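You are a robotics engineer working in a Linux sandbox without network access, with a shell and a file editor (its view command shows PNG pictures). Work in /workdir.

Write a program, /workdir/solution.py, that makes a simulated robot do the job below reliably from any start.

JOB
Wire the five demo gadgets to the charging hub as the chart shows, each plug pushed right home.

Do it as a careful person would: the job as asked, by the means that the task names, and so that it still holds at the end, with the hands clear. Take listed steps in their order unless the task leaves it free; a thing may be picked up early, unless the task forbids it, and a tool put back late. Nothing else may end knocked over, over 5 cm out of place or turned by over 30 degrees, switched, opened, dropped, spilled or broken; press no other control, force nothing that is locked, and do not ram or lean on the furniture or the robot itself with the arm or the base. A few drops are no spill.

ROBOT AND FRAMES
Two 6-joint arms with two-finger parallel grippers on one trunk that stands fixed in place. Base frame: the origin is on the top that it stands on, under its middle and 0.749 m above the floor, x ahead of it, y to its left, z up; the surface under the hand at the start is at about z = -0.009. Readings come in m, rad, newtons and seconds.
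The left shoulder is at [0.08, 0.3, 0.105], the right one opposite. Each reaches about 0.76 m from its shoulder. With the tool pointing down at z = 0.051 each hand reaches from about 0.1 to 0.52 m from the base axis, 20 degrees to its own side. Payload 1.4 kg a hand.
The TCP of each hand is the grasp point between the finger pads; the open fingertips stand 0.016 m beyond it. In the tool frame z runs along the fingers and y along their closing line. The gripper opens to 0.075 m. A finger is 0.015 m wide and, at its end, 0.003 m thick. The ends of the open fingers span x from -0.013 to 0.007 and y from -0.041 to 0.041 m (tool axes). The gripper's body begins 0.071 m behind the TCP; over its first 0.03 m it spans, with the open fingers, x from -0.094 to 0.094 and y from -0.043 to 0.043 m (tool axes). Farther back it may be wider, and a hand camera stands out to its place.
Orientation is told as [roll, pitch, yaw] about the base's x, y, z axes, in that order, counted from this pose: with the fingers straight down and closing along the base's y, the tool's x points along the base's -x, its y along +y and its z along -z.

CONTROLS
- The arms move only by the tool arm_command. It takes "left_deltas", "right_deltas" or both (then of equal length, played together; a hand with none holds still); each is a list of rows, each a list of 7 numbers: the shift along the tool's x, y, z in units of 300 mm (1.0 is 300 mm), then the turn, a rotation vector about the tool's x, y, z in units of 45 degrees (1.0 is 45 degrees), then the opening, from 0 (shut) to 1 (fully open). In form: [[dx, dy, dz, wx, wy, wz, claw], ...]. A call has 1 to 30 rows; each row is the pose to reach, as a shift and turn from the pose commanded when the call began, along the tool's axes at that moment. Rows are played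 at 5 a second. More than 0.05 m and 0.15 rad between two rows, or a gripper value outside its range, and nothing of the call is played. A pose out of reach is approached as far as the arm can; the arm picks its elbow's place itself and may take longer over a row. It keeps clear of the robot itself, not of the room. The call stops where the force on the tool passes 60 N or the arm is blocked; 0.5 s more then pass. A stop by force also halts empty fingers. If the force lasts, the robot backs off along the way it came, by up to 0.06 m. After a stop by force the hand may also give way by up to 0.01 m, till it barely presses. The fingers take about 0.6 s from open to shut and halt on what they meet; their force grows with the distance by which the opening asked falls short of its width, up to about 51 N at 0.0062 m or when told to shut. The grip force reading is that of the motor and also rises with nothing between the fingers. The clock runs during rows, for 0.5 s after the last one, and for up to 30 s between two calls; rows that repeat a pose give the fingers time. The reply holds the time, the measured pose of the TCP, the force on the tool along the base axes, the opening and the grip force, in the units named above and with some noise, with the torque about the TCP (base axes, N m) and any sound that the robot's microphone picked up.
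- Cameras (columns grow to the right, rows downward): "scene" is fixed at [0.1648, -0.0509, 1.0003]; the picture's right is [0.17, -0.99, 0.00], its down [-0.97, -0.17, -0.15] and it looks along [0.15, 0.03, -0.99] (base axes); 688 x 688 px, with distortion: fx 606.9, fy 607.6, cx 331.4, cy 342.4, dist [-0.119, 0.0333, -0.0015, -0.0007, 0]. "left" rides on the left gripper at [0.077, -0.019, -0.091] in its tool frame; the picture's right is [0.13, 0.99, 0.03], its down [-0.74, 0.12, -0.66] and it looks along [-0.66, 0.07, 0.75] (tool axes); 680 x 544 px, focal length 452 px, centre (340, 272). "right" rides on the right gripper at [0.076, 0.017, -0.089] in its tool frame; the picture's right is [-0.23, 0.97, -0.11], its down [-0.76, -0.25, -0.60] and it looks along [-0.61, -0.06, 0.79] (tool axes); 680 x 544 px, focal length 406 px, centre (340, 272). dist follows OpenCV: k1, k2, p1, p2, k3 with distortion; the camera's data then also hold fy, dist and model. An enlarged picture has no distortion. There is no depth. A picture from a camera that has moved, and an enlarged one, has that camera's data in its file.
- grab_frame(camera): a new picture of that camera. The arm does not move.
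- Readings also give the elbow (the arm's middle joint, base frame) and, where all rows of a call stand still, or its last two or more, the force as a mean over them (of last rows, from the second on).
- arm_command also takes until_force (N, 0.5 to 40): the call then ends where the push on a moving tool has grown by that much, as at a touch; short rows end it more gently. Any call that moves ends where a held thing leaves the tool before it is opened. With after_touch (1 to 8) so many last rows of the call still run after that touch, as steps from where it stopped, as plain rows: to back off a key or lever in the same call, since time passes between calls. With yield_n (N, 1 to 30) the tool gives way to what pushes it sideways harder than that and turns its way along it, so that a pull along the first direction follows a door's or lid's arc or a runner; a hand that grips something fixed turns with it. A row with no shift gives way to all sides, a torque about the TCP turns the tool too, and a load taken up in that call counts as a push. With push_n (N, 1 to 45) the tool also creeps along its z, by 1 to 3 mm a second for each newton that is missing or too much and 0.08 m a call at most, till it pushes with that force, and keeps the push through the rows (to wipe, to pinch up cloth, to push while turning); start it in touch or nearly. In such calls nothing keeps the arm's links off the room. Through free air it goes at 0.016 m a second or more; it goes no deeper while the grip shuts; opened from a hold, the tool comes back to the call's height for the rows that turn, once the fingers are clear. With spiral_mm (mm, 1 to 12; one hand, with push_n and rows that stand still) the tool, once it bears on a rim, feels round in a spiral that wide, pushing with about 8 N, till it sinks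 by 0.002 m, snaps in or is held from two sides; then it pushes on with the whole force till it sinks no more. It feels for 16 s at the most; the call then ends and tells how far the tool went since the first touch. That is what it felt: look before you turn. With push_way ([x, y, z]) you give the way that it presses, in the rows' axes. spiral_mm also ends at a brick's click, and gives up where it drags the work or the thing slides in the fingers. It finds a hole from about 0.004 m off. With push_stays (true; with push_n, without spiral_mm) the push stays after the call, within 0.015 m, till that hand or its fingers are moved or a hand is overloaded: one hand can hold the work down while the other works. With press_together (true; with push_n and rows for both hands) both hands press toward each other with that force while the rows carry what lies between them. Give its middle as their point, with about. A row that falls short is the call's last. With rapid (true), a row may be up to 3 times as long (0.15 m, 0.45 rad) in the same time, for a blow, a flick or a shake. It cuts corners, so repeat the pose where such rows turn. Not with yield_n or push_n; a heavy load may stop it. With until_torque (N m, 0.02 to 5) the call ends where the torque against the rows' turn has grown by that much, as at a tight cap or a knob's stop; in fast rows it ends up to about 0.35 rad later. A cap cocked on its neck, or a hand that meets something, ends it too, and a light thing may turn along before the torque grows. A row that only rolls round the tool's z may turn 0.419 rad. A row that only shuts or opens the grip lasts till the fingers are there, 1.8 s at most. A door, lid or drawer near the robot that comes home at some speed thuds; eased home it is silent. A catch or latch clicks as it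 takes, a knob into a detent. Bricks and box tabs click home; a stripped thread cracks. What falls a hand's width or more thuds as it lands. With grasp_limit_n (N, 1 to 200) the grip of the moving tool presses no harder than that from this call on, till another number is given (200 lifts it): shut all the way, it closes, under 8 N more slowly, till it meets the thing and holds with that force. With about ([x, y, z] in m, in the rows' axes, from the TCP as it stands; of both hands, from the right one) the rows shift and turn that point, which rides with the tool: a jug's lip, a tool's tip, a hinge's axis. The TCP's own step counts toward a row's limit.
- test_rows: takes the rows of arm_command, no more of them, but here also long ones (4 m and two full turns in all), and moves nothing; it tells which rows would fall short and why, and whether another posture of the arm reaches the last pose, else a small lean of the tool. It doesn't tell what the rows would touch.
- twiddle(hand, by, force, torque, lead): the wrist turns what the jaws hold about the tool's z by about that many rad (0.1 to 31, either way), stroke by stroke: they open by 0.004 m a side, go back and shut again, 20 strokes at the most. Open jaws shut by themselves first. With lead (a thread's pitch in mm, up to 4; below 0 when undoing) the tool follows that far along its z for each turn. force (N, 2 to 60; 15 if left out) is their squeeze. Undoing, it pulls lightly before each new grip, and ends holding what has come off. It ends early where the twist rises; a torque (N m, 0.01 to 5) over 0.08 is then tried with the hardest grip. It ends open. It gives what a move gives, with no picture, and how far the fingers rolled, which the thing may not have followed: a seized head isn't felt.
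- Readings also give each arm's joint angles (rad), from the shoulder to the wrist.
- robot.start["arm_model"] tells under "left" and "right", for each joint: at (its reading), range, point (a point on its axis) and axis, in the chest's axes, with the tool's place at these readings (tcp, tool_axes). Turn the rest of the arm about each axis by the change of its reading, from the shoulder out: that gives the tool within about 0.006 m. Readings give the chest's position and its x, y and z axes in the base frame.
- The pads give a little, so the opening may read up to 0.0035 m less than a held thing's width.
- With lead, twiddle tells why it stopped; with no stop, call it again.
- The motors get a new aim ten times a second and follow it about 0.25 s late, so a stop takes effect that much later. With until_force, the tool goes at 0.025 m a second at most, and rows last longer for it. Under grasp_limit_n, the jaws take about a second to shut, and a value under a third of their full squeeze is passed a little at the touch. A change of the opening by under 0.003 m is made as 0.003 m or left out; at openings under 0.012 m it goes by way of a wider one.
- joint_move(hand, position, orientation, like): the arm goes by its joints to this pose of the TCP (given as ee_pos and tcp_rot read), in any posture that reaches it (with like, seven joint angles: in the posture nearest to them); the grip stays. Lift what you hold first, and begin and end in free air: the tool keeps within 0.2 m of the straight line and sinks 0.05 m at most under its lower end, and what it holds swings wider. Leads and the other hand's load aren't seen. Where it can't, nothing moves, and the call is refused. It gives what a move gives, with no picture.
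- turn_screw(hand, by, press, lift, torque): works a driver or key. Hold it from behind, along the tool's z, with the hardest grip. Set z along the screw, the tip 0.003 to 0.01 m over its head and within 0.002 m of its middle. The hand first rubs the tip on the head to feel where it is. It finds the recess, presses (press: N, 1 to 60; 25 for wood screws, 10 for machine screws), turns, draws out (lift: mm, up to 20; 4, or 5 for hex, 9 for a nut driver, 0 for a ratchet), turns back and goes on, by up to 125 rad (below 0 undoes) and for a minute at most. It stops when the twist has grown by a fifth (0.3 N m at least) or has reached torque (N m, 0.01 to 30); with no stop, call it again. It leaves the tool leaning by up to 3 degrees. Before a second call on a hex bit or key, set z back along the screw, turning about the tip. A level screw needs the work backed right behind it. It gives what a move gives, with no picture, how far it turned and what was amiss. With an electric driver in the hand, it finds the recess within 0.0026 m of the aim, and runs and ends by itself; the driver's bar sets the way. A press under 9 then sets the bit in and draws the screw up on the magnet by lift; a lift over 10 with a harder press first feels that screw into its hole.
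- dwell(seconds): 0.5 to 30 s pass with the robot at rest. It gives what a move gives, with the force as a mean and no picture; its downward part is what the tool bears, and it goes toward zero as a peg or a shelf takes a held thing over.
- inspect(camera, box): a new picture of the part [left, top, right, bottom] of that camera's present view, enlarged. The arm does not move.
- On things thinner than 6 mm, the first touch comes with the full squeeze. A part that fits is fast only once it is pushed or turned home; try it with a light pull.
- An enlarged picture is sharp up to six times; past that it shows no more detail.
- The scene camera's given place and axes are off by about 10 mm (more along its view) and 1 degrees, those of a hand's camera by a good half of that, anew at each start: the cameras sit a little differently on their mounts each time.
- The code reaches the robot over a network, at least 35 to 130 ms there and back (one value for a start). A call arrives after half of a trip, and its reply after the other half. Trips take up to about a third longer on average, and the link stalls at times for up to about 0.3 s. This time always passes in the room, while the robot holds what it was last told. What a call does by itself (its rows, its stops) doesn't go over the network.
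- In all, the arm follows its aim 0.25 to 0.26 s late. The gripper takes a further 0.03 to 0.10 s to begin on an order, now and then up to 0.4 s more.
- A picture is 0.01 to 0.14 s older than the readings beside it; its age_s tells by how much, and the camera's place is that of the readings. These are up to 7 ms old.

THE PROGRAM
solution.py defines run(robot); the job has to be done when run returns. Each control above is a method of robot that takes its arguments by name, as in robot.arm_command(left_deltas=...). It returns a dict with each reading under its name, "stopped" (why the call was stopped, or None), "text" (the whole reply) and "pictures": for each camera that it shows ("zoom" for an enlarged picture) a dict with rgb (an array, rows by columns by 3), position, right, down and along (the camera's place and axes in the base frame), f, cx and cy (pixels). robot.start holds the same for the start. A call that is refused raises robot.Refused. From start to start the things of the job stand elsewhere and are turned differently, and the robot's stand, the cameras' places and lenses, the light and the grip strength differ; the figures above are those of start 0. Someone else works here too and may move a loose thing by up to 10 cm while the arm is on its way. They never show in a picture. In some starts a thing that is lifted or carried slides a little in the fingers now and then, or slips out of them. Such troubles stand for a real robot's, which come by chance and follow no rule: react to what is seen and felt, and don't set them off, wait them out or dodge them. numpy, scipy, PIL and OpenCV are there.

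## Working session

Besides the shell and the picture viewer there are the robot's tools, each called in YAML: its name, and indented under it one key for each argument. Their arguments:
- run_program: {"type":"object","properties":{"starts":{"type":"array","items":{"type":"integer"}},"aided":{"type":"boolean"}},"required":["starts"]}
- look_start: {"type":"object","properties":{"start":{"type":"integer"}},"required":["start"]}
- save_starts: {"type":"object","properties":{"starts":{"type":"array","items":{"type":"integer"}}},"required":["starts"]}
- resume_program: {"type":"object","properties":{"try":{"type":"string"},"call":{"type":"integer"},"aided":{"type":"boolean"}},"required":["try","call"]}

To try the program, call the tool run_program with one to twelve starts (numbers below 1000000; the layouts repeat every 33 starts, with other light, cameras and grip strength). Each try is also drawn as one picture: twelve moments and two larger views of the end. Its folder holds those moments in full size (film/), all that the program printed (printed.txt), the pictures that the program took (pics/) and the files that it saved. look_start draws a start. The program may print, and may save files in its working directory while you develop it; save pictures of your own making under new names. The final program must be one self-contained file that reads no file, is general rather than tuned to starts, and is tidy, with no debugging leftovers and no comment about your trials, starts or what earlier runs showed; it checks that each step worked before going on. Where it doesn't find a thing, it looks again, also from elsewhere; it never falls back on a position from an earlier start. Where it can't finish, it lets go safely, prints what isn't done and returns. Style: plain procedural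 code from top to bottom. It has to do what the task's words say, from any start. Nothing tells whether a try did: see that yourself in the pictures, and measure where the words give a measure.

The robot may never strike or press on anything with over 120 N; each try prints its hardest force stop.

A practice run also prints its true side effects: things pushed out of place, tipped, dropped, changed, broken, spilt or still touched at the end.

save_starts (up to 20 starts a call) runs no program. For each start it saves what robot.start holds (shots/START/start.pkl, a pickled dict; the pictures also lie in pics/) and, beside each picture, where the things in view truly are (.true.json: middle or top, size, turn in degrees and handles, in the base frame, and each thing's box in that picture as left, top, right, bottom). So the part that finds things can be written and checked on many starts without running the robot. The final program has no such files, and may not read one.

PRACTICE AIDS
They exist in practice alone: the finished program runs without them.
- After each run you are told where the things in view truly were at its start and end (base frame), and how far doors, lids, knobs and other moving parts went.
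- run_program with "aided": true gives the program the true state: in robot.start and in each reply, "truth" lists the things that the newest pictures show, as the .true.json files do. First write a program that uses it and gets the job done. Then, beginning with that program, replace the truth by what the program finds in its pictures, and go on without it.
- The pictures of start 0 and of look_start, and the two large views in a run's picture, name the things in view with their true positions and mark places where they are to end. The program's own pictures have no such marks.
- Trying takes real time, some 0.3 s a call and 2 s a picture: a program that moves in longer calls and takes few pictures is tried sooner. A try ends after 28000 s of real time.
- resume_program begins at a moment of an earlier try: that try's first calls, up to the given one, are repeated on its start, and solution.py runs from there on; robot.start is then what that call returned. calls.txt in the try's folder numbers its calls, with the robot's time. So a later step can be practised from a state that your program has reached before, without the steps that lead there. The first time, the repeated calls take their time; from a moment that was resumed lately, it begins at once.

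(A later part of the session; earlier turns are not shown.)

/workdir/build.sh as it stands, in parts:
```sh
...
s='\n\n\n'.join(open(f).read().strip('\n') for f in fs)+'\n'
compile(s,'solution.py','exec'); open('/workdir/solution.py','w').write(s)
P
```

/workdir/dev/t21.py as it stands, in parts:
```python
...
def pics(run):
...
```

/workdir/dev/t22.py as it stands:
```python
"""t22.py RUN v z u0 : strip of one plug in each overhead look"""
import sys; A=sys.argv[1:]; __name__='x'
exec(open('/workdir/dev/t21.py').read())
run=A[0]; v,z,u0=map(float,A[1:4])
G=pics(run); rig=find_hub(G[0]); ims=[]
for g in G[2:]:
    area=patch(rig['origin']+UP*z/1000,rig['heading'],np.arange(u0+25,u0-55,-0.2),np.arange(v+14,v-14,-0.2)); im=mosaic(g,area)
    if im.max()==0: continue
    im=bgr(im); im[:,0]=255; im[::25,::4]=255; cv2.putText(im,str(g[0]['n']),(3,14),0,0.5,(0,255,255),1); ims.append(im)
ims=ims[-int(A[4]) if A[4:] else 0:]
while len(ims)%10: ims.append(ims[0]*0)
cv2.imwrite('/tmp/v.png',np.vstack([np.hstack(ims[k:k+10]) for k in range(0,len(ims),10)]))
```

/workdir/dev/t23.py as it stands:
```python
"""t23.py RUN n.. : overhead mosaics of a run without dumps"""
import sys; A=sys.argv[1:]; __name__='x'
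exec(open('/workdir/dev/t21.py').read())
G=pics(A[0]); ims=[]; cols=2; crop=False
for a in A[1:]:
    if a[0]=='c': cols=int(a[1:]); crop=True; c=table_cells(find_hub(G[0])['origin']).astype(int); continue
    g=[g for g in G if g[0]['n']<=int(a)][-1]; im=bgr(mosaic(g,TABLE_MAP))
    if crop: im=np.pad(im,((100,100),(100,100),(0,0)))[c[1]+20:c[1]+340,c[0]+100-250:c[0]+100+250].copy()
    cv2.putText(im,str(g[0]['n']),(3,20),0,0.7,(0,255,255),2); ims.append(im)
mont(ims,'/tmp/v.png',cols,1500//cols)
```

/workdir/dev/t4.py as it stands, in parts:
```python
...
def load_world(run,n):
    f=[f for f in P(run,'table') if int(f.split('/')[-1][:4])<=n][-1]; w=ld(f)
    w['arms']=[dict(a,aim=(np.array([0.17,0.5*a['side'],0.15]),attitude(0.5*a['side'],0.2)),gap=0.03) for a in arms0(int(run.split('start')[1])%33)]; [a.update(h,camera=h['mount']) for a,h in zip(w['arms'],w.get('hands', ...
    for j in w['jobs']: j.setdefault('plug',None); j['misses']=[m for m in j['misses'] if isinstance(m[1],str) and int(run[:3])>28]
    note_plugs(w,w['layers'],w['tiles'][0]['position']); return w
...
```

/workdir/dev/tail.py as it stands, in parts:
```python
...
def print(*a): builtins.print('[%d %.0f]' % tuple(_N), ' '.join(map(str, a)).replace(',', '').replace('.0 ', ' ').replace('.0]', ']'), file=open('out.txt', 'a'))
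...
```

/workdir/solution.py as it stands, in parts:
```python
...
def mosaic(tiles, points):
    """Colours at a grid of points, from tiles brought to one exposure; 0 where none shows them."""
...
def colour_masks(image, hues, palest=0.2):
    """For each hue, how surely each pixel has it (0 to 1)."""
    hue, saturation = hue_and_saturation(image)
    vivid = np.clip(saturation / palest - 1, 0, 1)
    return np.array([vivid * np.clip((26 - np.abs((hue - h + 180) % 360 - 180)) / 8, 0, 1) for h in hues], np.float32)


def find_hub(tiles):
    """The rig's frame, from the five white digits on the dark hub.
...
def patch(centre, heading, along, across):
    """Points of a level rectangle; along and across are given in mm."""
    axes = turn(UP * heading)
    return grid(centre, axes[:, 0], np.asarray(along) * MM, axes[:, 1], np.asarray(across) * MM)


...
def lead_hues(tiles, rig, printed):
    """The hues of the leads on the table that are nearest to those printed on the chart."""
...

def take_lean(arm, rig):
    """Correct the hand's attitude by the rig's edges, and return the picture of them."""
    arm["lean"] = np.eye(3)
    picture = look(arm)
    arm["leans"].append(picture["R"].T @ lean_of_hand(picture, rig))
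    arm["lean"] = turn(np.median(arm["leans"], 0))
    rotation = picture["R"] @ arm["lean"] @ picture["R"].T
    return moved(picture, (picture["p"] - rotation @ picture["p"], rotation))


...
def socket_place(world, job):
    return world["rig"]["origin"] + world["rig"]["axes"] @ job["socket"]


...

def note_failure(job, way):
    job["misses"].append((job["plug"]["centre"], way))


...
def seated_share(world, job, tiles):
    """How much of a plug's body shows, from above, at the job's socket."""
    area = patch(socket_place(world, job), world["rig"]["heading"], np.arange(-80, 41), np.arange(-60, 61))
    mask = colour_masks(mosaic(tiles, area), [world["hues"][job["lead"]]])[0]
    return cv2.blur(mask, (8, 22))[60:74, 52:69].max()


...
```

View /tmp/v.png

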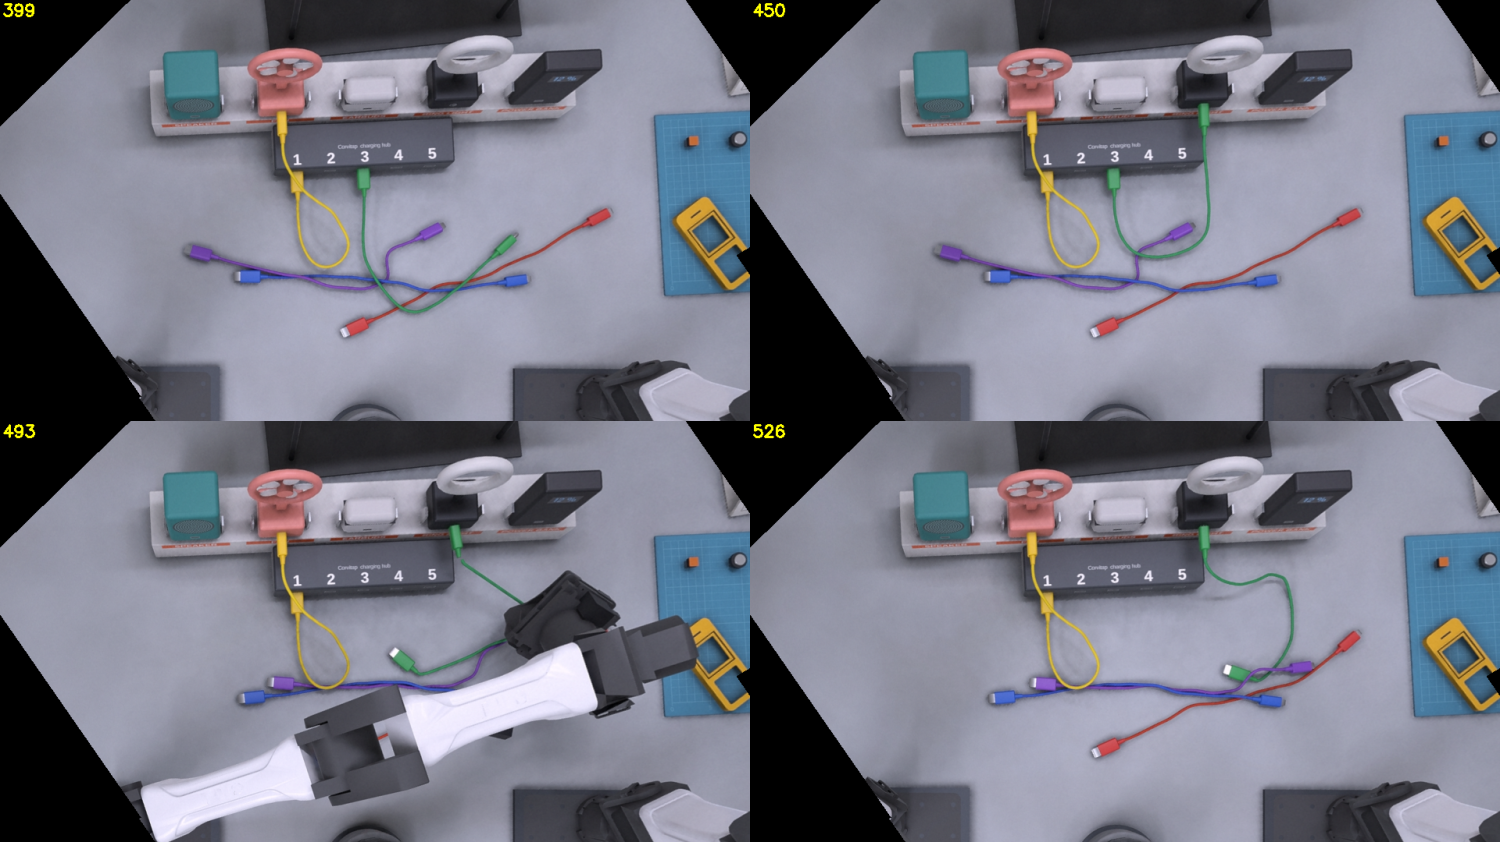

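```bash
cd /workdir && sed -n '60,84p;128,407p' src/j_plan.py | grep -v '# DEV'
```

```text
def note_plugs(world, layers, eye):
    """Add the plugs in these table maps to those seen of each lead, and give each job its own."""
    for lead, (plugs, own) in enumerate(zip(world["plugs"], layers)):
        others, known = np.clip(layers.sum(0) - own, 0, 1), [plug for plug in plugs if plug["score"] > 1.4]
        plugs += [new for new in find_plugs(own, others, eye)[:4]
                  if all(np.linalg.norm(new["centre"] - plug["centre"]) > 0.08 for plug in known)]
        ends = [job for job in world["jobs"] if job["lead"] == lead]
        pairs = [(a, b) for a in plugs + [None] for b in plugs + [None]
                 if not a or not b or np.linalg.norm(a["centre"] - b["centre"]) > 0.025]
        pair = min(pairs, key=lambda pair: pair_doubt(world, ends, pair))
        if not any(pair):
            cord = longest_cord(world["layers"][lead], world["layers"].sum(0) - world["layers"][lead])
            if len(cord) > 20:
                pairs = itertools.permutations((hidden_plug(cord), None))
                pair = min(pairs, key=lambda pair: pair_doubt(world, ends, pair))
        for job, plug, other in zip(ends, pair, pair[::-1]):
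            job["plug"] = hidden_plug(other["cord"][::-1]) if not plug and other and len(other["cord"]) > 15 else plug


def seated_share(world, job, tiles):
    """How much of a plug's body shows, from above, at the job's socket."""
    area = patch(socket_place(world, job), world["rig"]["heading"], np.arange(-80, 41), np.arange(-60, 61))
    mask = colour_masks(mosaic(tiles, area), [world["hues"][job["lead"]]])[0]
    return cv2.blur(mask, (8, 22))[60:74, 52:69].max()


def its_turn(world, job):
    """A lead's hub end goes in first, unless it has to be drawn far out, gadget end ahead."""
    other = other_end(world, job)
    if other["done"] or other["turns"] >= MOST_TURNS:
        return True
    hub, gadget = (job, other) if job["kind"] == "large" else (other, job)
    if hub["plug"] and gadget["plug"] and abs(gadget["socket"][1]) > FAR_ASIDE:
        ahead = in_rig(world, gadget["plug"]["centre"]) - in_rig(world, hub["plug"]["centre"])
        return job is (gadget if ahead[1] * gadget["socket"][1] > 0 else hub)
    return job is hub


def finished_leads(world):
    return {job["lead"] for job in world["jobs"] if job["done"] and other_end(world, job)["done"]}


def span(world, lead):
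    """How far right and left a lead's two sockets are."""
    return sorted(job["socket"][1] for job in world["jobs"] if job["lead"] == lead)


def link_cost(world, lead, other):
    """Two leads that hang linked pull at each other the more, the farther apart their sockets are."""
    (low, high), (other_low, other_high) = span(world, lead), span(world, other)
    return 0.7 + max(other_low - high, low - other_high, 0) / 0.04


def fence_cost(world, job, point):
    """The cost of lifting the job's plug from here through the loops of finished leads."""
    behind = patch(point, world["rig"]["heading"], np.arange(-140, 0), [-8, 0, 8])
    return sum(link_cost(world, job["lead"], lead) for lead in finished_leads(world)
               if np.median(read_map(world["layers"][lead], behind).max(0)) > 0.5)


def hemmed_in(world, job):
    """Whether the plug lies in a loop, or so near the sockets that leads plugged in there would bury it."""
    if not job["plug"] or job["turns"] > 3:
        return False
    u, v, _ = in_rig(world, job["plug"]["centre"])
    return (u > -0.055 and abs(v) < 0.28) or fence_cost(world, job, job["plug"]["centre"]) > 1


def burying_cost(world, job):
    """The cost of beginning a lead whose loop would come to lie on other plugs at the side of the hub."""
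    outer = max(span(world, job["lead"]), key=abs)
    if abs(outer) < FAR_ASIDE or other_end(world, job)["done"]:
        return 0
    loose = [in_rig(world, end["plug"]["centre"]) for end in world["jobs"]
             if end["lead"] != job["lead"] and end["plug"] and not end["done"]]
    return (0, 2.5, 3.5)[min(sum(u > -0.15 and v * np.sign(outer) > 0.1 for u, v, _ in loose), 2)]


def awkwardness(world, job):
    """Low for a plug that can be taken now without linking two leads, burying one or hiding a free port."""
    plug, other = job["plug"], other_end(world, job)
    if plug is None:
        return 20 + job["turns"]
    if not its_turn(world, job):
        return -3.2
    cost = 8 * clutter(world, job, lying(world, plug["centre"], plug["heading"]), 24, 16, 10) - other["done"]
    cost += burying_cost(world, job) + (-1.5 if 0 < job["turns"] < 4 else 0.3 * job["turns"])
    low, high = span(world, job["lead"])
    for end in world["jobs"]:
        if end["lead"] == job["lead"] or end["lead"] in finished_leads(world):
            continue
        if end["kind"] == "large" and lies_under(world, job, end["lead"]):
            cost += link_cost(world, job["lead"], end["lead"])
        if end["kind"] == "large" and job["kind"] != "large" and not end["done"]:
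            cost += np.interp(end["socket"][1], [low - 0.07, low, high, high + 0.01], [0, 1.5, 1.5, 0])
            cost += 2 * (abs(end["socket"][1] - job["socket"][1]) < 0.025)
    u, v, _ = in_rig(world, plug["cord"]).T
    cost += np.interp(np.min(np.maximum(np.abs(v) - 0.12, 0) - u), [-0.01, 0.01, 0.2], [-1.5, 0, 2])
    loose = [in_rig(world, end["plug"]["centre"]) for end in (job, other) if end["plug"] and not end["done"]]
    return cost - 1.5 * any(u > -0.1 and abs(v) < 0.13 for u, v, _ in loose) - 3 * hemmed_in(world, job)


def grip_pose(kind, tilt, reverse=False):
    """The hand's pose on a plug, in the plug's frame."""
    R = attitude(np.pi * reverse, tilt)
    return np.array([HEEL_BEHIND[kind] * (2 * reverse - 1), 0, -PLUG_SIZE[kind][2] / 2]) - R @ FINGER_HEEL, R


def nose_grip(kind, reverse):
    """The hand's pose on the front of a plug that stands on edge, with the rest of its body left for the other hand."""
    R, ahead = attitude(np.pi * reverse, 40 * DEG * reverse), 0.0275 if reverse else 0.0155
    return np.array([ahead - HEEL_BEHIND[kind], 0, -PLUG_SIZE[kind][1] / 2]) - R @ FINGER_HEEL, R


def hover_pose(pose):
    """From here the hand's camera sees what the hand is about to take."""
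    return pose[0] + 0.045 * UP, pose[1] @ turn([0, 10 * DEG, 0])


def strain(world, arm, pose):
    """How near a grasp comes to the joints' limits and to obstacles; infinite if it can't be made."""
    poses = [pose, hover_pose(pose), raised(pose), raised(hover_pose(pose))]
    margin = min(joint_margin(arm, *each) for each in poses)
    if margin < 0.1:
        return np.inf
    room = np.min(clearance(world, arm, poses, 0.022) - [0.002, 0.008, 0.015, 0.015])
    return np.inf if room < 0 else 3 * max(0.35 - margin, 0) + 80 * max(0.012 - room, 0)


def plugging_grips(world, job):
    """The arms and grips that can bring the job's plug to its socket, each with a cost."""
    rig, grips = world["rig"], []
    for arm in world["arms"]:
        for rank, tilt in enumerate(PLUGGING_TILTS[job["kind"]]):
            grip = grip_pose(job["kind"], tilt * DEG)
            poses = [chain((socket_place(world, job) + rig["axes"] @ offset, rig["axes"]), grip)
                     for offset in ([0.02, 0, 0.02], [-0.06, -0.03 * arm["side"], 0.02])]
            margin = min(joint_margin(arm, *pose) for pose in poses + [raised(poses[1])])
            grips.append((margin, 0.3 * (rank > 0) + 3 * max(0.45 - margin, 0), arm, grip))
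    least = min(0.2, max(grip[0] for grip in grips))
    return [grip[1:] for grip in grips if grip[0] >= least]


def on_edge(world, job):
    """Whether the plug stands on a narrow side, by its width from above and by what the hands have found."""
    centre, narrow = job["plug"]["centre"], job["plug"]["width"] < 0.8 * plug_size(world, job["kind"])[1]
    return job["kind"] != "round" and failures(job, centre, "on edge") + narrow > failures(job, centre, "flat")


def lifting_grips(world, job):
    """The plugging grips or, for a plug on edge, those of the other hand, which will hand it over.

    The better giver is the one on the side to which the cord bends: it turns that bend away from the taker's camera.
    """
    grips, plug = plugging_grips(world, job), job["plug"]
    if not on_edge(world, job):
        return grips
    bend = (plug["cord"][:12][-1] - plug["centre"]) @ turn(UP * plug["heading"])[:, 1]
    givers = [other_arm(world, arm) for arm in world["arms"] if any(arm is taker for _, taker, _ in grips)]
    return [(0.3 * reverse + 0.7 * (bend * arm["side"] < -0.012), arm, nose_grip(job["kind"], reverse))
            for arm in givers for reverse in (False, True)]


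def cord_reaches(world, job, point, used):
    """Whether the cord, less this much of it, reaches from its other end to the point."""
    other = other_end(world, job)
    anchor = socket_place(world, other) - 0.05 * world["rig"]["axes"][:, 0]
    return not other["done"] or np.linalg.norm(point - anchor) < CORD_REACH - used


def cord_pull(world, job, centre):
    """The heading to which its stiff cord turns a plug that is laid here, and a cost for slack or twist in the cord."""
    rig, plug, other = world["rig"], job["plug"], other_end(world, job)
    if not other["done"]:
        way = centre - plug["cord"][:21][-1]
        return heading_of(way), 8 * max(0.11 - np.linalg.norm(way), 0)
    tail = socket_place(world, other) - 0.035 * rig["axes"][:, 0]
    (u, v, _), side = (centre - tail) @ rig["axes"], (plug["centre"] - tail) @ rig["axes"][:, 1]
    corner = (CORD_ROUND_CORNER ** 2 - u * u - v * v) / (2 * (CORD_ROUND_CORNER + u))
    twist = 20 * min(abs(side), 0.06) * (side * v < 0)
    return rig["heading"] + np.arctan2(v, u + corner), 6 * max(0.16 - np.hypot(u, v), 0) + twist


def laying_places(world, job):
    """Poses in which the plug could be laid down for a better grip, each with a cost, the cheapest first."""
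    rig, plug, anchored, places = world["rig"], job["plug"], other_end(world, job)["done"], []
    centres = patch(rig["origin"], rig["heading"], np.arange(-75, -230, -25), np.arange(-275, 276, 25))
    for centre in centres.reshape(-1, 3):
        natural, cost = cord_pull(world, job, centre)
        cost += 3 * np.linalg.norm(centre - plug["centre"]) + 0.4 * failures(job, centre)
        cost += fence_cost(world, job, centre) + 1.5 * max(abs(wrap(natural - plug["heading"])) - 1.7, 0)
        for heading in rig["heading"] + np.arange(-120, 121, 20) * DEG:
            pose, bend = lying(world, centre, heading), abs(wrap(heading - natural))
            if centre[0] > 0.13 and bend < 1.4 and cord_reaches(world, job, pose[0] - 0.035 * pose[1][:, 0], 0.025):
                crowded = 15 * clutter(world, job, pose, 30, 26, 20) + 3 * clutter(world, job, pose, 130, -30, 16)
                places.append((cost + crowded + max(1.2 * (bend - 0.25) if anchored else 0.7 * (bend - 0.45), 0), pose))
    places.sort(key=lambda place: place[0])
    grips = lifting_grips(world, job)
    limit = 0.8 + min(cost for cost, _, _ in grips)

    def handy(p, R):
        return any(all(cost + strain(world, arm, chain((p, R @ turn(UP * off)), grip)) < limit for off in (-0.3, 0.3))
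                   for cost, arm, grip in grips)

    if not its_turn(world, job):
        return [(cost, pose) for cost, pose in places if in_rig(world, pose[0])[0] < -0.09]
    chosen = []
    for cost, (p, R) in itertools.islice((place for place in places if handy(*place[1])), 120):
        # A cord that is fast at its other end turns the plug part of the way back.
        further = np.clip(0.7 * wrap(heading_of(R[:, 0]) - plug["heading"]), -0.6, 0.6) * anchored
        chosen.append((cost, (p, turn(UP * further) @ R)))
    return chosen + [(3 + cost, pose) for cost, pose in places[::3] if np.linalg.norm(pose[0] - plug["centre"]) > 0.06]


def tugging_places(world, job, spot, length):
    """Poses to which the cord, held so far from the plug, could be drawn to free it; with costs, the cheapest first."""
    centre, places = job["plug"]["centre"], []
    above = [layer for lead, layer in enumerate(world["layers"]) if lies_under(world, job, lead)]
    for angle, distance in itertools.product(np.arange(-80, 81, 20) * DEG, (0.04, 0.07, 0.11, 0.16)):
        heading = heading_of(centre - spot[0]) + angle
        landing, end = (lying(world, centre - far * turn(UP * heading)[:, 0], heading)
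                        for far in (distance, distance + length))
        u, v, _ = in_rig(world, landing[0])
        astray = max(u + 0.08, 0) + max(0.15 - landing[0][0], 0) + max(abs(v) - 0.22, 0)
        if end[0][0] > 0.08 and abs(in_rig(world, end[0])[1]) < 0.3 and cord_reaches(world, job, end[0], length - 0.03):
            cost = 0.3 * abs(angle) + 2 * distance + 20 * astray + 12 * clutter(world, job, landing, 40, 20, 16)
            cost += 2 * sum(read_map(layer, np.linspace(spot[0], end[0], 100)).max() > 0.5 for layer in above)
            places.append((cost + 1.5 * fence_cost(world, job, landing[0]), (end[0], spot[1])))
    return sorted(places, key=lambda place: place[0])


def laying_pose(world, arm, places, grip):
    """The first of the places that the hand reaches with this grip: its cost and the hand's pose."""
    poses = ((cost, chain(place, grip)) for cost, place in places)
    return next((choice for choice in poses if strain(world, arm, choice[1]) < 0.7), (np.inf, None))


def meeting(world, job, giver, grip):
    """The other hand's step of taking the plug that the giver holds flat in the air; None if they can't meet."""
    rig, side, taker, steps = world["rig"], giver["side"], other_arm(world, giver), []
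    taking = next(each for _, arm, each in plugging_grips(world, job) if arm is taker)
    centres = patch(rig["origin"] + MEETING_HEIGHT * UP, rig["heading"], [-80, -120, -160], np.arange(-150, 151, 50))
    for centre, heading, roll in itertools.product(centres.reshape(-1, 3), (0, 25, 50, 75), (0, 15)):
        spot = centre, turn(UP * side * heading * DEG) @ turn([side * roll * DEG, 0, 0])
        offer = chain((centre, spot[1] @ turn([-side * 90 * DEG, 0, 0])), grip)
        cost = strain(world, giver, offer) + strain(world, taker, chain(spot, taking))
        if cost < np.inf and cord_reaches(world, job, centre - 0.035 * spot[1][:, 0], 0):
            steps.append({"action": "take over", "arm": taker, "grip": taking, "spot": spot, "offer": offer,
                          "cost": cost + 2 * np.linalg.norm(centre - job["plug"]["centre"]) - 0.01 * roll})
    steps.sort(key=lambda step: step["cost"])
    return next((step for step in steps[:8] if within_reach(world, giver, step["offer"])
                 and within_reach(world, taker, chain(step["spot"], taking))), None)


def holds_on(world, job):
    """Where the lead can be gripped to move the job's plug: each a cost, the action, the spot and how far off it is."""
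    other, cord = other_end(world, job), job["plug"]["cord"]
    for end, cost, action, length in ((job, 0, "shift", 0), (other, 1.5, "drag", LEAD_LENGTH)):
        if not end["done"] and end["plug"] and end["plug"]["score"]:
            pose = lying(world, end["plug"]["centre"], end["plug"]["heading"])
            cost += 25 * clutter(world, job, pose, 24, 16, 9) + fence_cost(world, job, pose[0])
            yield cost, action, pose, length
    for k in range(3, min(len(cord) - 2, 55), 3):
        spot = lying(world, cord[k], heading_of(cord[k - 2] - cord[k + 2]))
        if read_map(world["layers"][job["lead"]], cord[k - 1:k + 2]).mean() > 0.4:
            cost = 1.3 + 0.03 * k + 15 * clutter(world, job, spot, 10, 10, 9) + fence_cost(world, job, spot[0])
            cost += 1.5 * sum(lies_under(world, job, lead, k) for lead in finished_leads(world))
            yield cost + 30 * max(0.13 - spot[0][0], 0), "tug", spot, 0.02 + 0.005 * k


def ways_to_take(world, job):
    """Each way to take the job's plug: its cost, the action, arm and grip, the spot and how far off that is."""
    for cost, action, (p, R), length in holds_on(world, job):
        if action == "shift" and its_turn(world, job):
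            for extra, arm, grip in lifting_grips(world, job):
                yield cost + extra, "hand over" if on_edge(world, job) else "plug in", arm, grip, (p, R), 0
        kind = other_end(world, job)["kind"] if action == "drag" else job["kind"]
        for tilt, reverse, roll in itertools.product((0, 20, 38), (False, True), (0, 12, -12, 21, -21)):
            # Rolled over, the hand may close with one finger above a cord or a wide plug.
            extra = 1 + 0.1 * reverse + 0.006 * tilt + 0.03 * abs(roll) + 2.5 * (abs(roll) > 12 and kind == "large")
            extra += (2 * (tilt > 20) + 0.07 * abs(roll)) * (action == "tug")
            grip, spot = grip_pose(kind, tilt * DEG, reverse), (p, R @ turn([roll * DEG, 0, 0]))
            for arm in world["arms"]:
                yield cost + extra, action, arm, grip, spot, length


def plan_step(world, job):
    """The best way to take the plug: straight to its socket, or to a better place by its body or its cord."""
    best, places = {"cost": np.inf}, {}
    for cost, action, arm, grip, spot, length in sorted(ways_to_take(world, job), key=lambda way: way[0]):
        if cost >= best["cost"]:
            break
        step, poses = {"action": action, "arm": arm, "grip": grip, "spot": spot}, [chain(spot, grip)]
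        cost += strain(world, arm, poses[0]) + 0.8 * failures(job, job["plug"]["centre"], action + arm["name"])
        if action == "hand over" and cost < best["cost"]:
            step["next"] = meeting(world, job, arm, grip)
            cost += 0 if step["next"] else np.inf
        elif action != "plug in" and cost < best["cost"]:
            if length not in places:
                places[length] = tugging_places(world, job, spot, length) if length else laying_places(world, job)
            extra, step["lay"] = laying_pose(world, arm, places[length], grip)
            cost, poses = cost + 0.6 * extra, poses + [step["lay"]]
        if cost < best["cost"] and all(within_reach(world, arm, pose) for pose in poses):
            best = dict(step, cost=cost)
    return best if best["cost"] < np.inf else None
```

```bash
cd /workdir && python3 - <<'E'
__name__='x'
exec(open('/workdir/dev/t21.py').read())
print([g[0]['n'] for g in pics('063_start81')])
E
```

```text
[8, 91, 137, 172, 212, 246, 287, 343, 416, 461, 506, 543, 598, 646, 692, 744, 811, 885, 929, 975, 1005, 1090, 1122, 1162, 1195, 1248, 1282, 1319, 1356, 1376, 1394, 1414, 1435, 1480, 1510, 1531, 1580, 1622, 1643, 1687, 1729, 1750, 1793, 1837, 1910, 1986, 2025, 2040, 2079, 2123, 2151, 2180, 2209, 2254, 2285, 2359, 2397, 2424, 2520, 2551, 2581, 2611, 2646, 2708, 2739, 2830]
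```

```bash
cd /workdir && python3 dev/t23.py 063_start81 c4 172 287 343 416 543 646 744 885 975 1122 1282 1480 1750 1986 2359 2830
```

```text
(no output)
```

View /tmp/v.png

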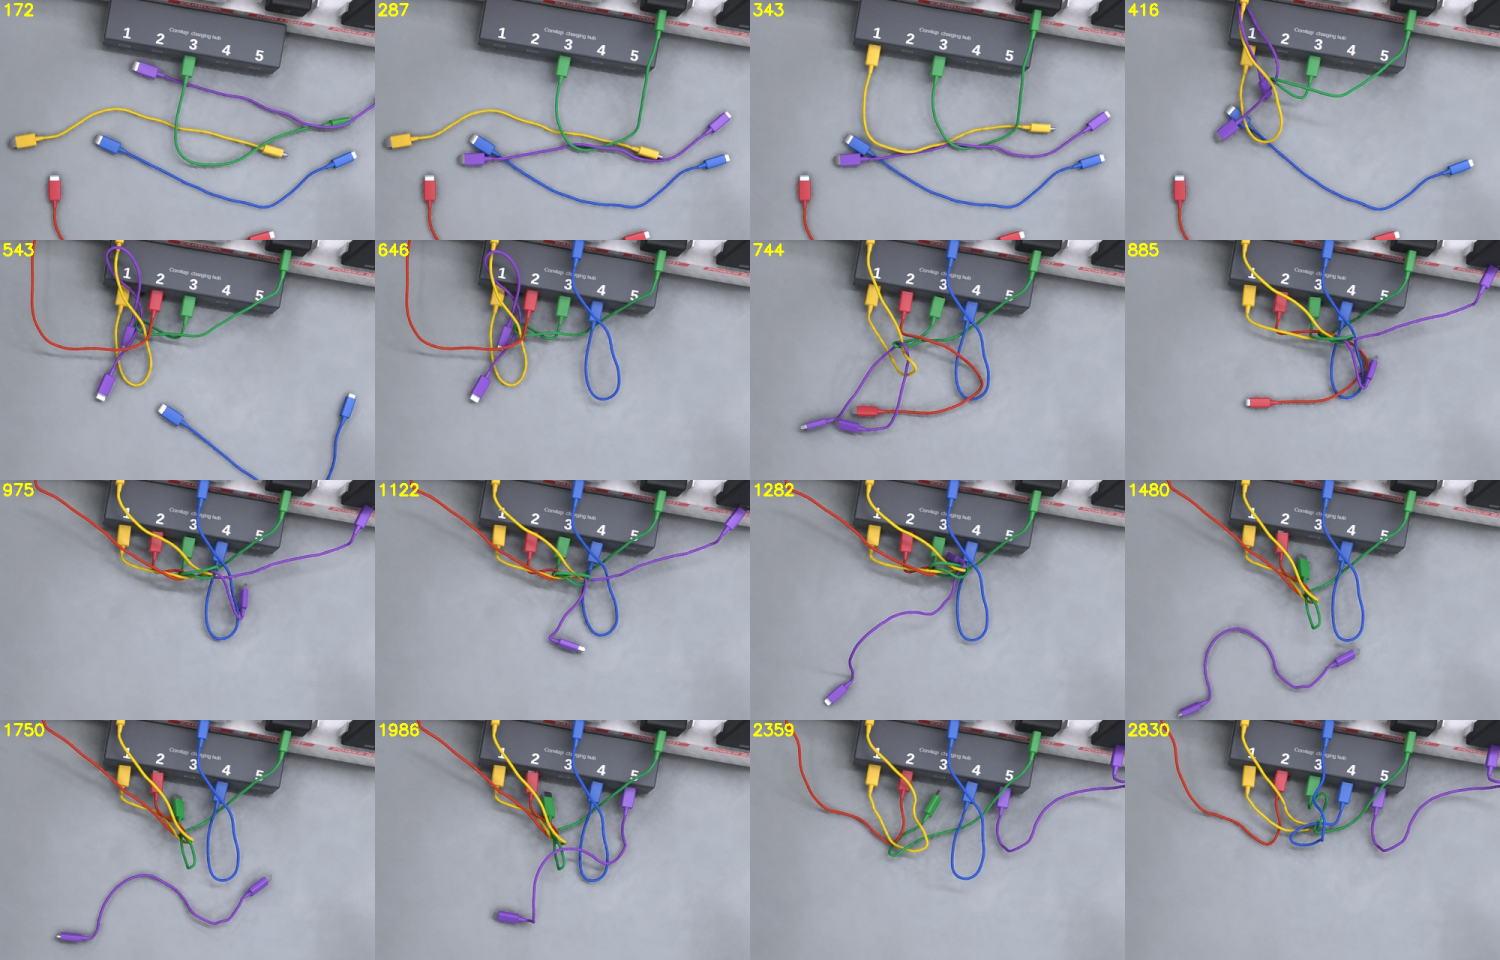

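```bash
cd /workdir && python3 - <<'E'
import re
s=open('solution.py').read()
for n in ('colour_masks','balanced','chroma','patch','socket_place','lead_layers','take_lean','note_failure','failures','make_jobs'):
    i=s.find('def '+n+'(')
    if i>=0: print(s[i:s.find('\n\n\n',i)]+'\n')
print([l for l in s.splitlines() if '"done"' in l and ('"turns"' in l or 'False' in l)])
print([l for l in s.splitlines() if '"origin"]' in l and 'arm[' in l])
E
cat dev/t4.py
```

```text
def colour_masks(image, hues, palest=0.2):
    """For each hue, how surely each pixel has it (0 to 1)."""
    hue, saturation = hue_and_saturation(image)
    vivid = np.clip(saturation / palest - 1, 0, 1)
    return np.array([vivid * np.clip((26 - np.abs((hue - h + 180) % 360 - 180)) / 8, 0, 1) for h in hues], np.float32)

def patch(centre, heading, along, across):
    """Points of a level rectangle; along and across are given in mm."""
    axes = turn(UP * heading)
    return grid(centre, axes[:, 0], np.asarray(along) * MM, axes[:, 1], np.asarray(across) * MM)

def socket_place(world, job):
    return world["rig"]["origin"] + world["rig"]["axes"] @ job["socket"]

def lead_layers(tiles, rig, hues):
    """Table maps of the leads' colours, without the riser and without broad coloured things."""
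    image = mosaic(tiles, TABLE_MAP)
    shares = 255 * image / (image.sum(2, keepdims=True) + 1)
    ground = cv2.medianBlur(shares.astype(np.uint8), 61)
    distinct = np.abs(shares - ground).sum(2) > 20
    in_front = (TABLE_MAP - rig["origin"]) @ rig["axes"][:, 0] < 0.06
    return colour_masks(image, hues) * (distinct & in_front)

def take_lean(arm, rig):
    """Correct the hand's attitude by the rig's edges, and return the picture of them."""
    arm["lean"] = np.eye(3)
    picture = look(arm)
    arm["leans"].append(picture["R"].T @ lean_of_hand(picture, rig))
    arm["lean"] = turn(np.median(arm["leans"], 0))
    rotation = picture["R"] @ arm["lean"] @ picture["R"].T
    return moved(picture, (picture["p"] - rotation @ picture["p"], rotation))

def note_failure(job, way):
    job["misses"].append((job["plug"]["centre"], way))

def failures(job, centre, way=None):
    """How often the job's plug, lying here, has failed in this way or in any."""
    return sum(way in (tried, None) and np.linalg.norm(place - centre) < 0.025 for place, tried in job["misses"])

['                         "socket": socket, "plug": None, "done": False, "turns": 0, "misses": []})', '    if other["done"] or other["turns"] >= MOST_TURNS:', '        pending = [job for job in world["jobs"] if not job["done"] and job["turns"] < MOST_TURNS']
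['            arm["origin"] = origin', '    world["table"] = rig["origin"][2] = np.mean([arm["origin"][2] for arm in world["arms"]])', '    expected, best = arm["origin"] + rig["axes"] @ job["socket"], (0.63, None, None)']
"""t4.py RUN n ... : redo look_from_above + plan on table dumps and draw"""
exec(open('/workdir/dev/env.py').read())
COL='yrgbp'
can_follow=lambda *a:True
def load_world(run,n):
    f=[f for f in P(run,'table') if int(f.split('/')[-1][:4])<=n][-1]; w=ld(f)
    w['arms']=[dict(a,aim=(np.array([0.17,0.5*a['side'],0.15]),attitude(0.5*a['side'],0.2)),gap=0.03) for a in arms0(int(run.split('start')[1])%33)]; [a.update(h,camera=h['mount']) for a,h in zip(w['arms'],w.get('hands',[]))]; w['layers']=lead_layers(w['tiles'],w['rig'],w['hues']); w['plugs']=[[] for _ in range(5)]
    for j in w['jobs']: j.setdefault('plug',None); j['misses']=[m for m in j['misses'] if isinstance(m[1],str) and int(run[:3])>28]
    note_plugs(w,w['layers'],w['tiles'][0]['position']); return w
def show(w,label,plan=True):
    S=1.25; im=cv2.resize(bgr(mosaic(w['tiles'],TABLE_MAP)),None,fx=S,fy=S,interpolation=cv2.INTER_CUBIC); px=lambda p:tuple((table_cells(p)*S).astype(int).tolist())
    pend=[j for j in w['jobs'] if not j['done']]; loose=[j['lead'] for j in pend if j['kind']=='large']
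    for j in pend:
        if j['plug']: cv2.putText(im,j['kind'][0].upper()+('?' if not j['plug']['score'] else ''),px(j['plug']['centre']),0,0.5,(255,255,255),1)
    pend=[j for j in pend if its_turn(w,j) or hemmed_in(w,j)]
    if pend and plan:
        j=min(pend,key=lambda j:awkwardness(w,j)); t=time.time(); st=j['plug'] and plan_step(w,j)
        print(label,*['%s%s %.1f<%s'%(COL[k['lead']],k['kind'][0],awkwardness(w,k),''.join(COL[l] for l in range(5) if l!=k['lead'] and k['plug'] and lies_under(w,k,l))) for k in pend],'=>',COL[j['lead']],st and (st['action'],st['arm']['name'],round(float(st['cost']),2),dg(roll_of(st['spot']))),round(time.time()-t,1))
        if j['plug']:
            for q in j['plug']['cord']: cv2.circle(im,px(q),1,(255,255,255),-1)
        if st and 'lay' in st:
            pl=chain(st['lay'],inverse(st['grip'])); cv2.line(im,px(st['spot'][0]),px(pl[0]),(0,0,0),1); cv2.arrowedLine(im,px(pl[0]),px(pl[0]+0.025*pl[1][:,0]),(255,255,0),2)
    c=px(w['rig']['origin']); im=np.pad(im,((100,100),(100,100),(0,0)))[c[1]+30:c[1]+430,c[0]+100-375:c[0]+100+375].copy(); cv2.putText(im,label,(5,390),0,0.7,(0,255,255),2); return im
if __name__=='__main__':
    ims=[]
    for a in sys.argv[1:]:
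        if 'start' in a: run=a
        else: ims.append(show(load_world(run,int(a)),run[9:]+' '+a))
    ims+=[ims[0]*0]*(len(ims)%2); cv2.imwrite('/tmp/v.png',np.vstack([np.hstack(ims[i:i+2]) for i in range(0,len(ims),2)]))
```

```bash
cd /workdir; grep -n "def hue_and_saturation" -A10 solution.py; cat > dev/t24.py <<'E'
"""t24.py RUN.. : how far each plug has moved since it was first seen seated (runs without dumps)"""
import sys; A=sys.argv[1:]; __name__='x'
exec(open('/workdir/dev/t21.py').read())
def seat_view(world, job, tiles):
    area = patch(socket_place(world, job), world["rig"]["heading"], np.arange(-80, 40, 0.2), np.arange(-60, 61))
    masks = colour_masks(mosaic(tiles, area), world["hues"])[:, 190:460, 45:76]
    own = masks[job["lead"]]
    hidden = ndimage.maximum_filter(masks.sum(0) - own, (15, 3)) > 0.4
    return np.ma.array(ndimage.grey_opening(np.maximum(own, hidden), (35, 7)), mask=hidden)
def drawn_out(before, now):
    return 0.2 * min(range(-15, 16), key=lambda shift: np.abs(np.roll(now, shift, 0) - before).mean())
for run in A:
    G=pics(run); rig=find_hub(G[0]); hues=lead_hues(G[0],rig,[45,0,130,220,280]); w={'rig':rig,'hues':hues}
    G=[g for g in G[1:] if len(g)>2]; out=[]
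    for k,socket in [(k,[0,(2-k)*rig['pitch'],0.019]) for k in range(5)]+[(k,[0.061,v*0.104,0.066]) for k,v in enumerate((1,2,-1,0,-2))]:
        job={'lead':k,'socket':np.array(socket)}
        n=len(G)
        while n>0 and seated_share(w,job,G[n-1])>0.5: n-=1
        if n==len(G): out.append('   none '); continue
        out.append('%5.1f/%-2d'%(drawn_out(seat_view(w,job,G[n]),seat_view(w,job,G[-1])),len(G)-n))
    print(run[:4]+run[9:].ljust(3),*out,flush=True)
E
(python3 dev/t24.py $(ls runs | grep ^063_) > /tmp/a.txt 2>&1 &  python3 dev/t24.py $(ls runs | grep ^050_) > /tmp/b.txt 2>&1; wait); cat /tmp/a.txt /tmp/b.txt
```

```text
348:def hue_and_saturation(image):
349-    """Hue in degrees and saturation, with the colour cast of the grey things taken out."""
350-    image = image.astype(np.float32)
351-    some = image[::4, ::4].reshape(-1, 3)
352-    grey = some[(np.ptp(some, axis=1) < 0.27 * some.max(1)) & (some.max(1) > 30) & (some.max(1) < 250)]
353-    if len(grey):
354-        image = image / np.median(grey / grey.mean(1, keepdims=True), axis=0)
355-    hue, saturation, value = cv2.split(cv2.cvtColor(image, cv2.COLOR_RGB2HSV))
356-    return hue, saturation * value / (value + 12)
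357-
358-
063_69     none     none     none     none     none     none     none     none     none     none 
063_70     none     none     none     none     none     none     none     none     none     none 
063_72    0.2/2    0.0/7    0.2/11   0.0/13   0.0/3    0.0/1    0.0/6    0.2/9    0.4/12   0.0/4 
063_74    0.2/10   0.0/2    0.2/14   0.0/7    0.0/4   -0.4/8    0.0/1    0.2/13   0.2/6    0.2/5 
063_75   -0.2/12   0.0/2    0.2/16  -0.2/5    0.0/7    0.0/11   0.0/1    0.2/13   0.0/3    0.0/9 
063_76    0.0/12   0.0/5    0.4/7   -0.4/14   0.0/1    0.2/8    0.0/4    0.0/3    0.0/10   0.2/2 
063_78    0.0/13   0.2/10   0.2/8    0.0/5    0.0/1    0.2/11   0.0/9    0.2/7    0.2/4    0.0/2 
063_79    0.2/9    0.0/2    0.2/12   0.0/11   0.0/4    1.6/8    0.0/1    0.2/6    0.2/10   0.2/5 
063_81    1.0/11   0.2/13   0.0/1    1.4/54   0.0/22  -1.8/58   0.0/17   2.4/60   0.0/3    0.0/20
063_82     none     none     none     none     none     none     none     none     none     none 
063_85     none     none     none     none     none     none     none     none     none     none 
063_86    0.0/15   0.0/5    0.2/8    0.2/7    0.0/1   -0.8/13   0.0/4    2.0/11   0.2/6    0.0/2 
050_104   0.6/11   0.0/15   1.0/25   0.4/24   0.0/1   -1.0/8    0.2/14   0.2/16  -0.2/20   0.2/2 
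050_66    0.0/8    0.2/10   0.0/19   0.2/13   0.0/1    0.2/7    0.0/9    0.0/16   0.0/12   0.0/2 
050_67    0.0/12   0.0/5    0.0/10   0.0/7    0.0/1    0.4/11   0.0/4    0.0/8    0.2/6   -0.2/2 
050_68   -0.8/13   0.6/3    0.6/16   0.0/10   0.0/4    0.2/11   0.0/1    0.0/14   0.0/7    0.2/5 
050_77    0.0/8    0.0/6    0.0/11   0.0/14   0.0/1    0.6/7    0.0/5    0.2/4    0.0/9    0.0/2 
050_80    0.0/10   0.0/4    0.4/15   0.2/13   0.0/6    0.0/9    0.0/3    0.0/1    0.0/12   0.0/7 
050_83    0.2/12   0.0/3    0.4/15   0.4/14   0.0/4    1.2/11   0.0/1    0.2/8    0.4/13   0.4/5 
050_84     none     none     none     none     none     none     none     none     none     none 
050_90     none     none     none     none     none     none     none     none     none     none 
050_91    0.2/18   0.0/5    1.6/19   0.2/14   0.0/1    0.6/17   0.0/4    1.0/15   0.2/13   0.2/10
050_93     none     none     none     none     none     none     none     none     none     none 
050_94     none     none     none     none     none     none     none     none     none     none 
```

```bash
cd /workdir && sed -i 's/G=\[g for g in G\[1:\] if len(g)>2\]/G=[g for g in G[1:] if len(g)>2 and mosaic(g,patch(rig["origin"],0,[-30,0,60],[-200,-100,0,100,200])).max(-1).min()>0]/' dev/t24.py && python3 dev/t24.py 063_start69 063_start70 063_start82 063_start85 050_start84 050_start90 050_start93 050_start94; python3 dev/t22.py 063_start79 104 70 60 10; cp /tmp/v.png /tmp/v1.png; python3 dev/t22.py 050_start83 104 70 60 12;  python3 -c "
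import cv2,numpy as np
cv2.imwrite('/tmp/v.png',np.vstack([cv2.imread('/tmp/v1.png')[60:360],cv2.imread('/tmp/v.png')[60:360]]))"
```

```text
063_69     none     none     none     none     none     none     none     none     none     none 
063_70     none     none     none     none     none     none     none     none     none     none 
063_82     none     none     none     none     none     none     none     none     none     none 
063_85     none     none     none     none     none     none     none     none     none     none 
050_84     none     none     none     none     none     none     none     none     none     none 
050_90     none     none     none     none     none     none     none     none     none     none 
050_93     none     none     none     none     none     none     none     none     none     none 
050_94     none     none     none     none     none     none     none     none     none     none 
```

View /tmp/v.png

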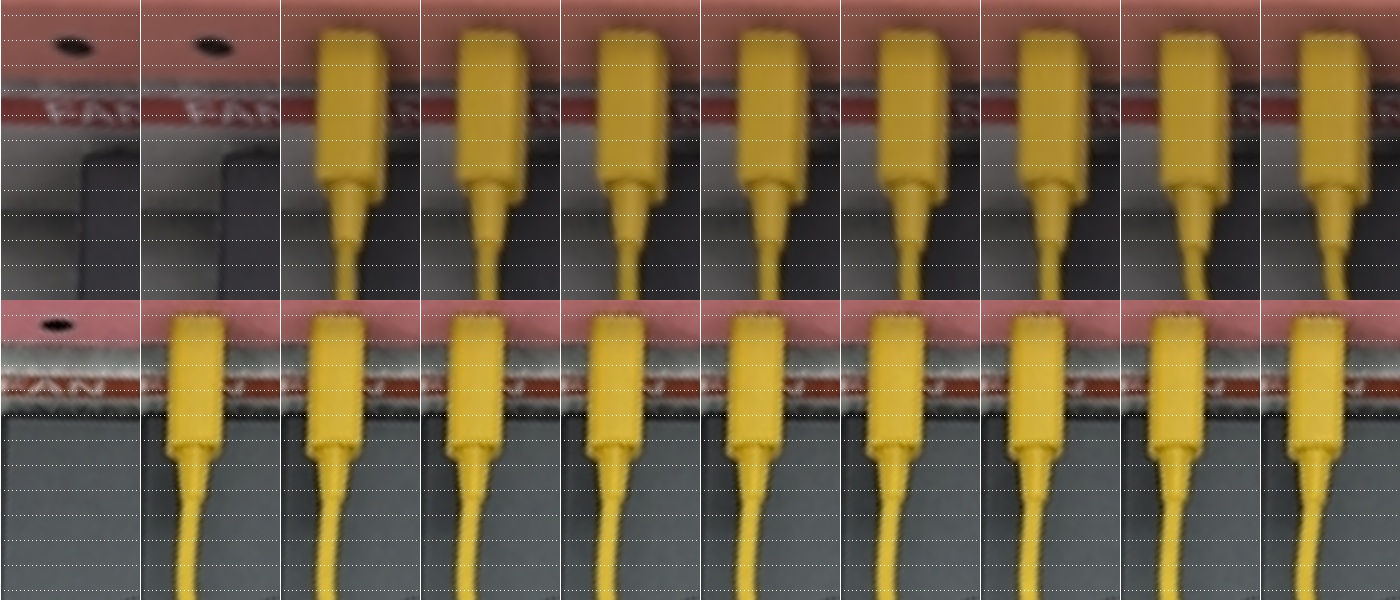

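```bash
cd /workdir && cat > dev/t24.py <<'E'
"""t24.py RUN.. : how far each plug has moved since it was first seen seated (runs without dumps)"""
import sys; A=sys.argv[1:]; __name__='x'
exec(open('/workdir/dev/t21.py').read())
def seat_ends(world, job, tiles):
    along = np.arange(-80, 40, 0.2)
    area = patch(socket_place(world, job), world["rig"]["heading"], along, np.arange(-60, 61))
    mask = colour_masks(mosaic(tiles, area), [world["hues"][job["lead"]]])[0]
    body = along[(ndimage.grey_opening(mask[:, 45:76], (25, 8)).max(1) > 0.5) & (np.abs(along + 14) < 25)]
    return body[[0, -1]] if len(body) else np.full(2, np.nan)
for run in A:
    G=pics(run); rig=find_hub(G[0]); hues=lead_hues(G[0],rig,[45,0,130,220,280]); w={'rig':rig,'hues':hues}
    G=[g for g in G[1:] if len(g)>2]; out=[]
    for k,socket in [(k,[0,(2-k)*rig['pitch'],0.019]) for k in range(5)]+[(k,[0.061,v*0.104,0.066]) for k,v in enumerate((1,2,-1,0,-2))]:
        job={'lead':k,'socket':np.array(socket)}
        n=len(G)
        while n>0 and seated_share(w,job,G[n-1])>0.5: n-=1
        if n==len(G): out.append('none %.2f'%seated_share(w,job,G[-1])); continue
        out.append('%4.1f,%4.1f '%tuple(seat_ends(w,job,G[n])-seat_ends(w,job,G[-1])))
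    print(run[:4]+run[9:].ljust(3),*out,flush=True)
E
python3 - <<'E'
__name__='x'
exec(open('/workdir/dev/t21.py').read())
G=pics('063_start69'); print([(g[0]['n'],len(g)) for g in G])
E
```

```text
[(8, 2), (90, 3), (128, 2), (163, 2), (211, 2), (278, 2), (314, 2), (349, 2), (390, 2), (432, 2), (471, 2), (538, 2), (570, 2), (585, 2), (609, 2), (641, 2), (707, 2), (745, 2), (787, 2), (831, 2), (881, 2), (923, 2)]
```

```bash
cd /workdir && sed -i 's/if len(g)>2\]/if len(g)>1]/' dev/t24.py; (python3 dev/t24.py $(ls runs | grep ^063_) > /tmp/a.txt 2>&1 &  python3 dev/t24.py $(ls runs | grep ^050_) > /tmp/b.txt 2>&1; wait); cat /tmp/a.txt /tmp/b.txt | sed 's/0\.0/0/g; s/0\././g; s/, */,/g; s/  */ /g'
```

```text
063_69 1.2,0 .4,0 -.2,1.8 .4,.2 0,-.2 0,-.2 0,0 0,0 .2,0 .4,.2 
063_70 -2.4,-3.0 3.4,0 0,.2 3.6,0 0,0 .2,.2 .4,0 -.8,-.2 -.4,0 0,0 
063_72 .4,-2.2 .2,3.4 .4,0 .2,-.2 .2,0 0,0 -.2,0 -.8,0 -.8,.2 .4,0 
063_74 0,-3.4 -.2,0 .4,0 -.2,0 0,.2 2.0,0 0,0 -.2,0 .2,.2 -.6,0 
063_75 2.8,-3.0 -.4,-.2 -1.2,.8 .4,1.0 .2,-.2 1.2,.2 0,0 -.6,.2 .2,0 -1.0,-.2 
063_76 8.6,0 .6,0 .6,.2 .6,-4.8 0,0 .8,0 0,0 -.2,.2 1.8,0 0,0 
063_78 5.8,-.2 .6,0 0,.4 8.6,.2 0,0 .2,0 .2,0 0,0 -.2,.2 .2,0 
063_79 1.6,-2.8 .2,0 .2,0 6.2,0 0,0 -.4,.4 0,0 -1.2,.2 -.6,0 -.2,0 
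063_81 1.0,1.8 -1.8,.2 0,0 1.0,1.6 .2,9.2 5.0,2.4 .2,0 3.2,1.2 1.4,0 -.2,0 
063_82 .6,-1.4 -.2,-.2 .4,-.2 .8,.2 0,.2 4.0,.4 0,0 -.2,.6 1.4,-.2 -.2,0 
063_85 1.2,-3.2 0,.2 -.2,.4 -.4,0 0,0 1.8,.2 0,0 0,.2 -.2,0 .4,.2 
063_86 -.8,-.2 0,0 .6,0 .8,0 0,0 4.4,.2 .2,0 2.2,2.2 0,0 .2,0 
050_104 1.4,.6 -.2,-.2 1.6,1.0 -6.2,.6 0,0 .2,0 .4,.2 .4,.6 -1.6,-.2 .4,.2 
050_66 15.2,0 0,0 .4,.2 7.0,0 0,0 .2,0 0,0 .4,0 0,-.2 .4,.2 
050_67 -1.2,-3.2 -.6,-.6 .2,0 1.8,0 0,0 -.4,.2 0,.2 -.2,0 .4,.2 0,-.2 
050_68 1.2,-2.8 .2,.2 .4,1.6 -.6,0 0,0 0,.2 0,0 .4,0 -.4,0 1.8,.2 
050_77 -1.2,-4.4 -.2,0 0,-1.6 -.6,-.2 0,0 1.0,0 0,-.2 .2,0 0,0 .4,0 
050_80 -1.6,0 -.6,.2 .8,.4 0,-.2 -.2,0 -3.0,0 0,0 0,0 -.8,0 1.2,.2 
050_83 -.8,-1.6 2.4,0 .4,1.8 -.8,.4 0,0 -1.4,.2 0,0 .4,2.2 .6,.2 .6,.2 
050_84 1.2,-1.6 .4,0 .4,0 9.6,.2 -.6,-.4 -.6,.2 0,0 0,.2 -2.2,.2 1.6,1.0 
050_90 .2,-.4 .4,0 .4,.2 1.8,0 .2,0 1.0,0 0,0 -.2,0 -.8,.2 .4,.2 
050_91 15.4,.2 .2,0 2.0,2.4 .4,0 0,0 .2,0 0,0 -.8,1.0 0,.2 0,.2 
050_93 -.2,0 -.4,0 .4,1.0 0,0 0,0 -1.6,0 0,0 0,0 -.8,.2 0,0 
050_94 2.6,-3.6 -1.8,-.2 -18.8,1.8 .2,-.2 0,-.2 -.2,.4 -.2,0 0,0 -2.2,.2 0,0 
```

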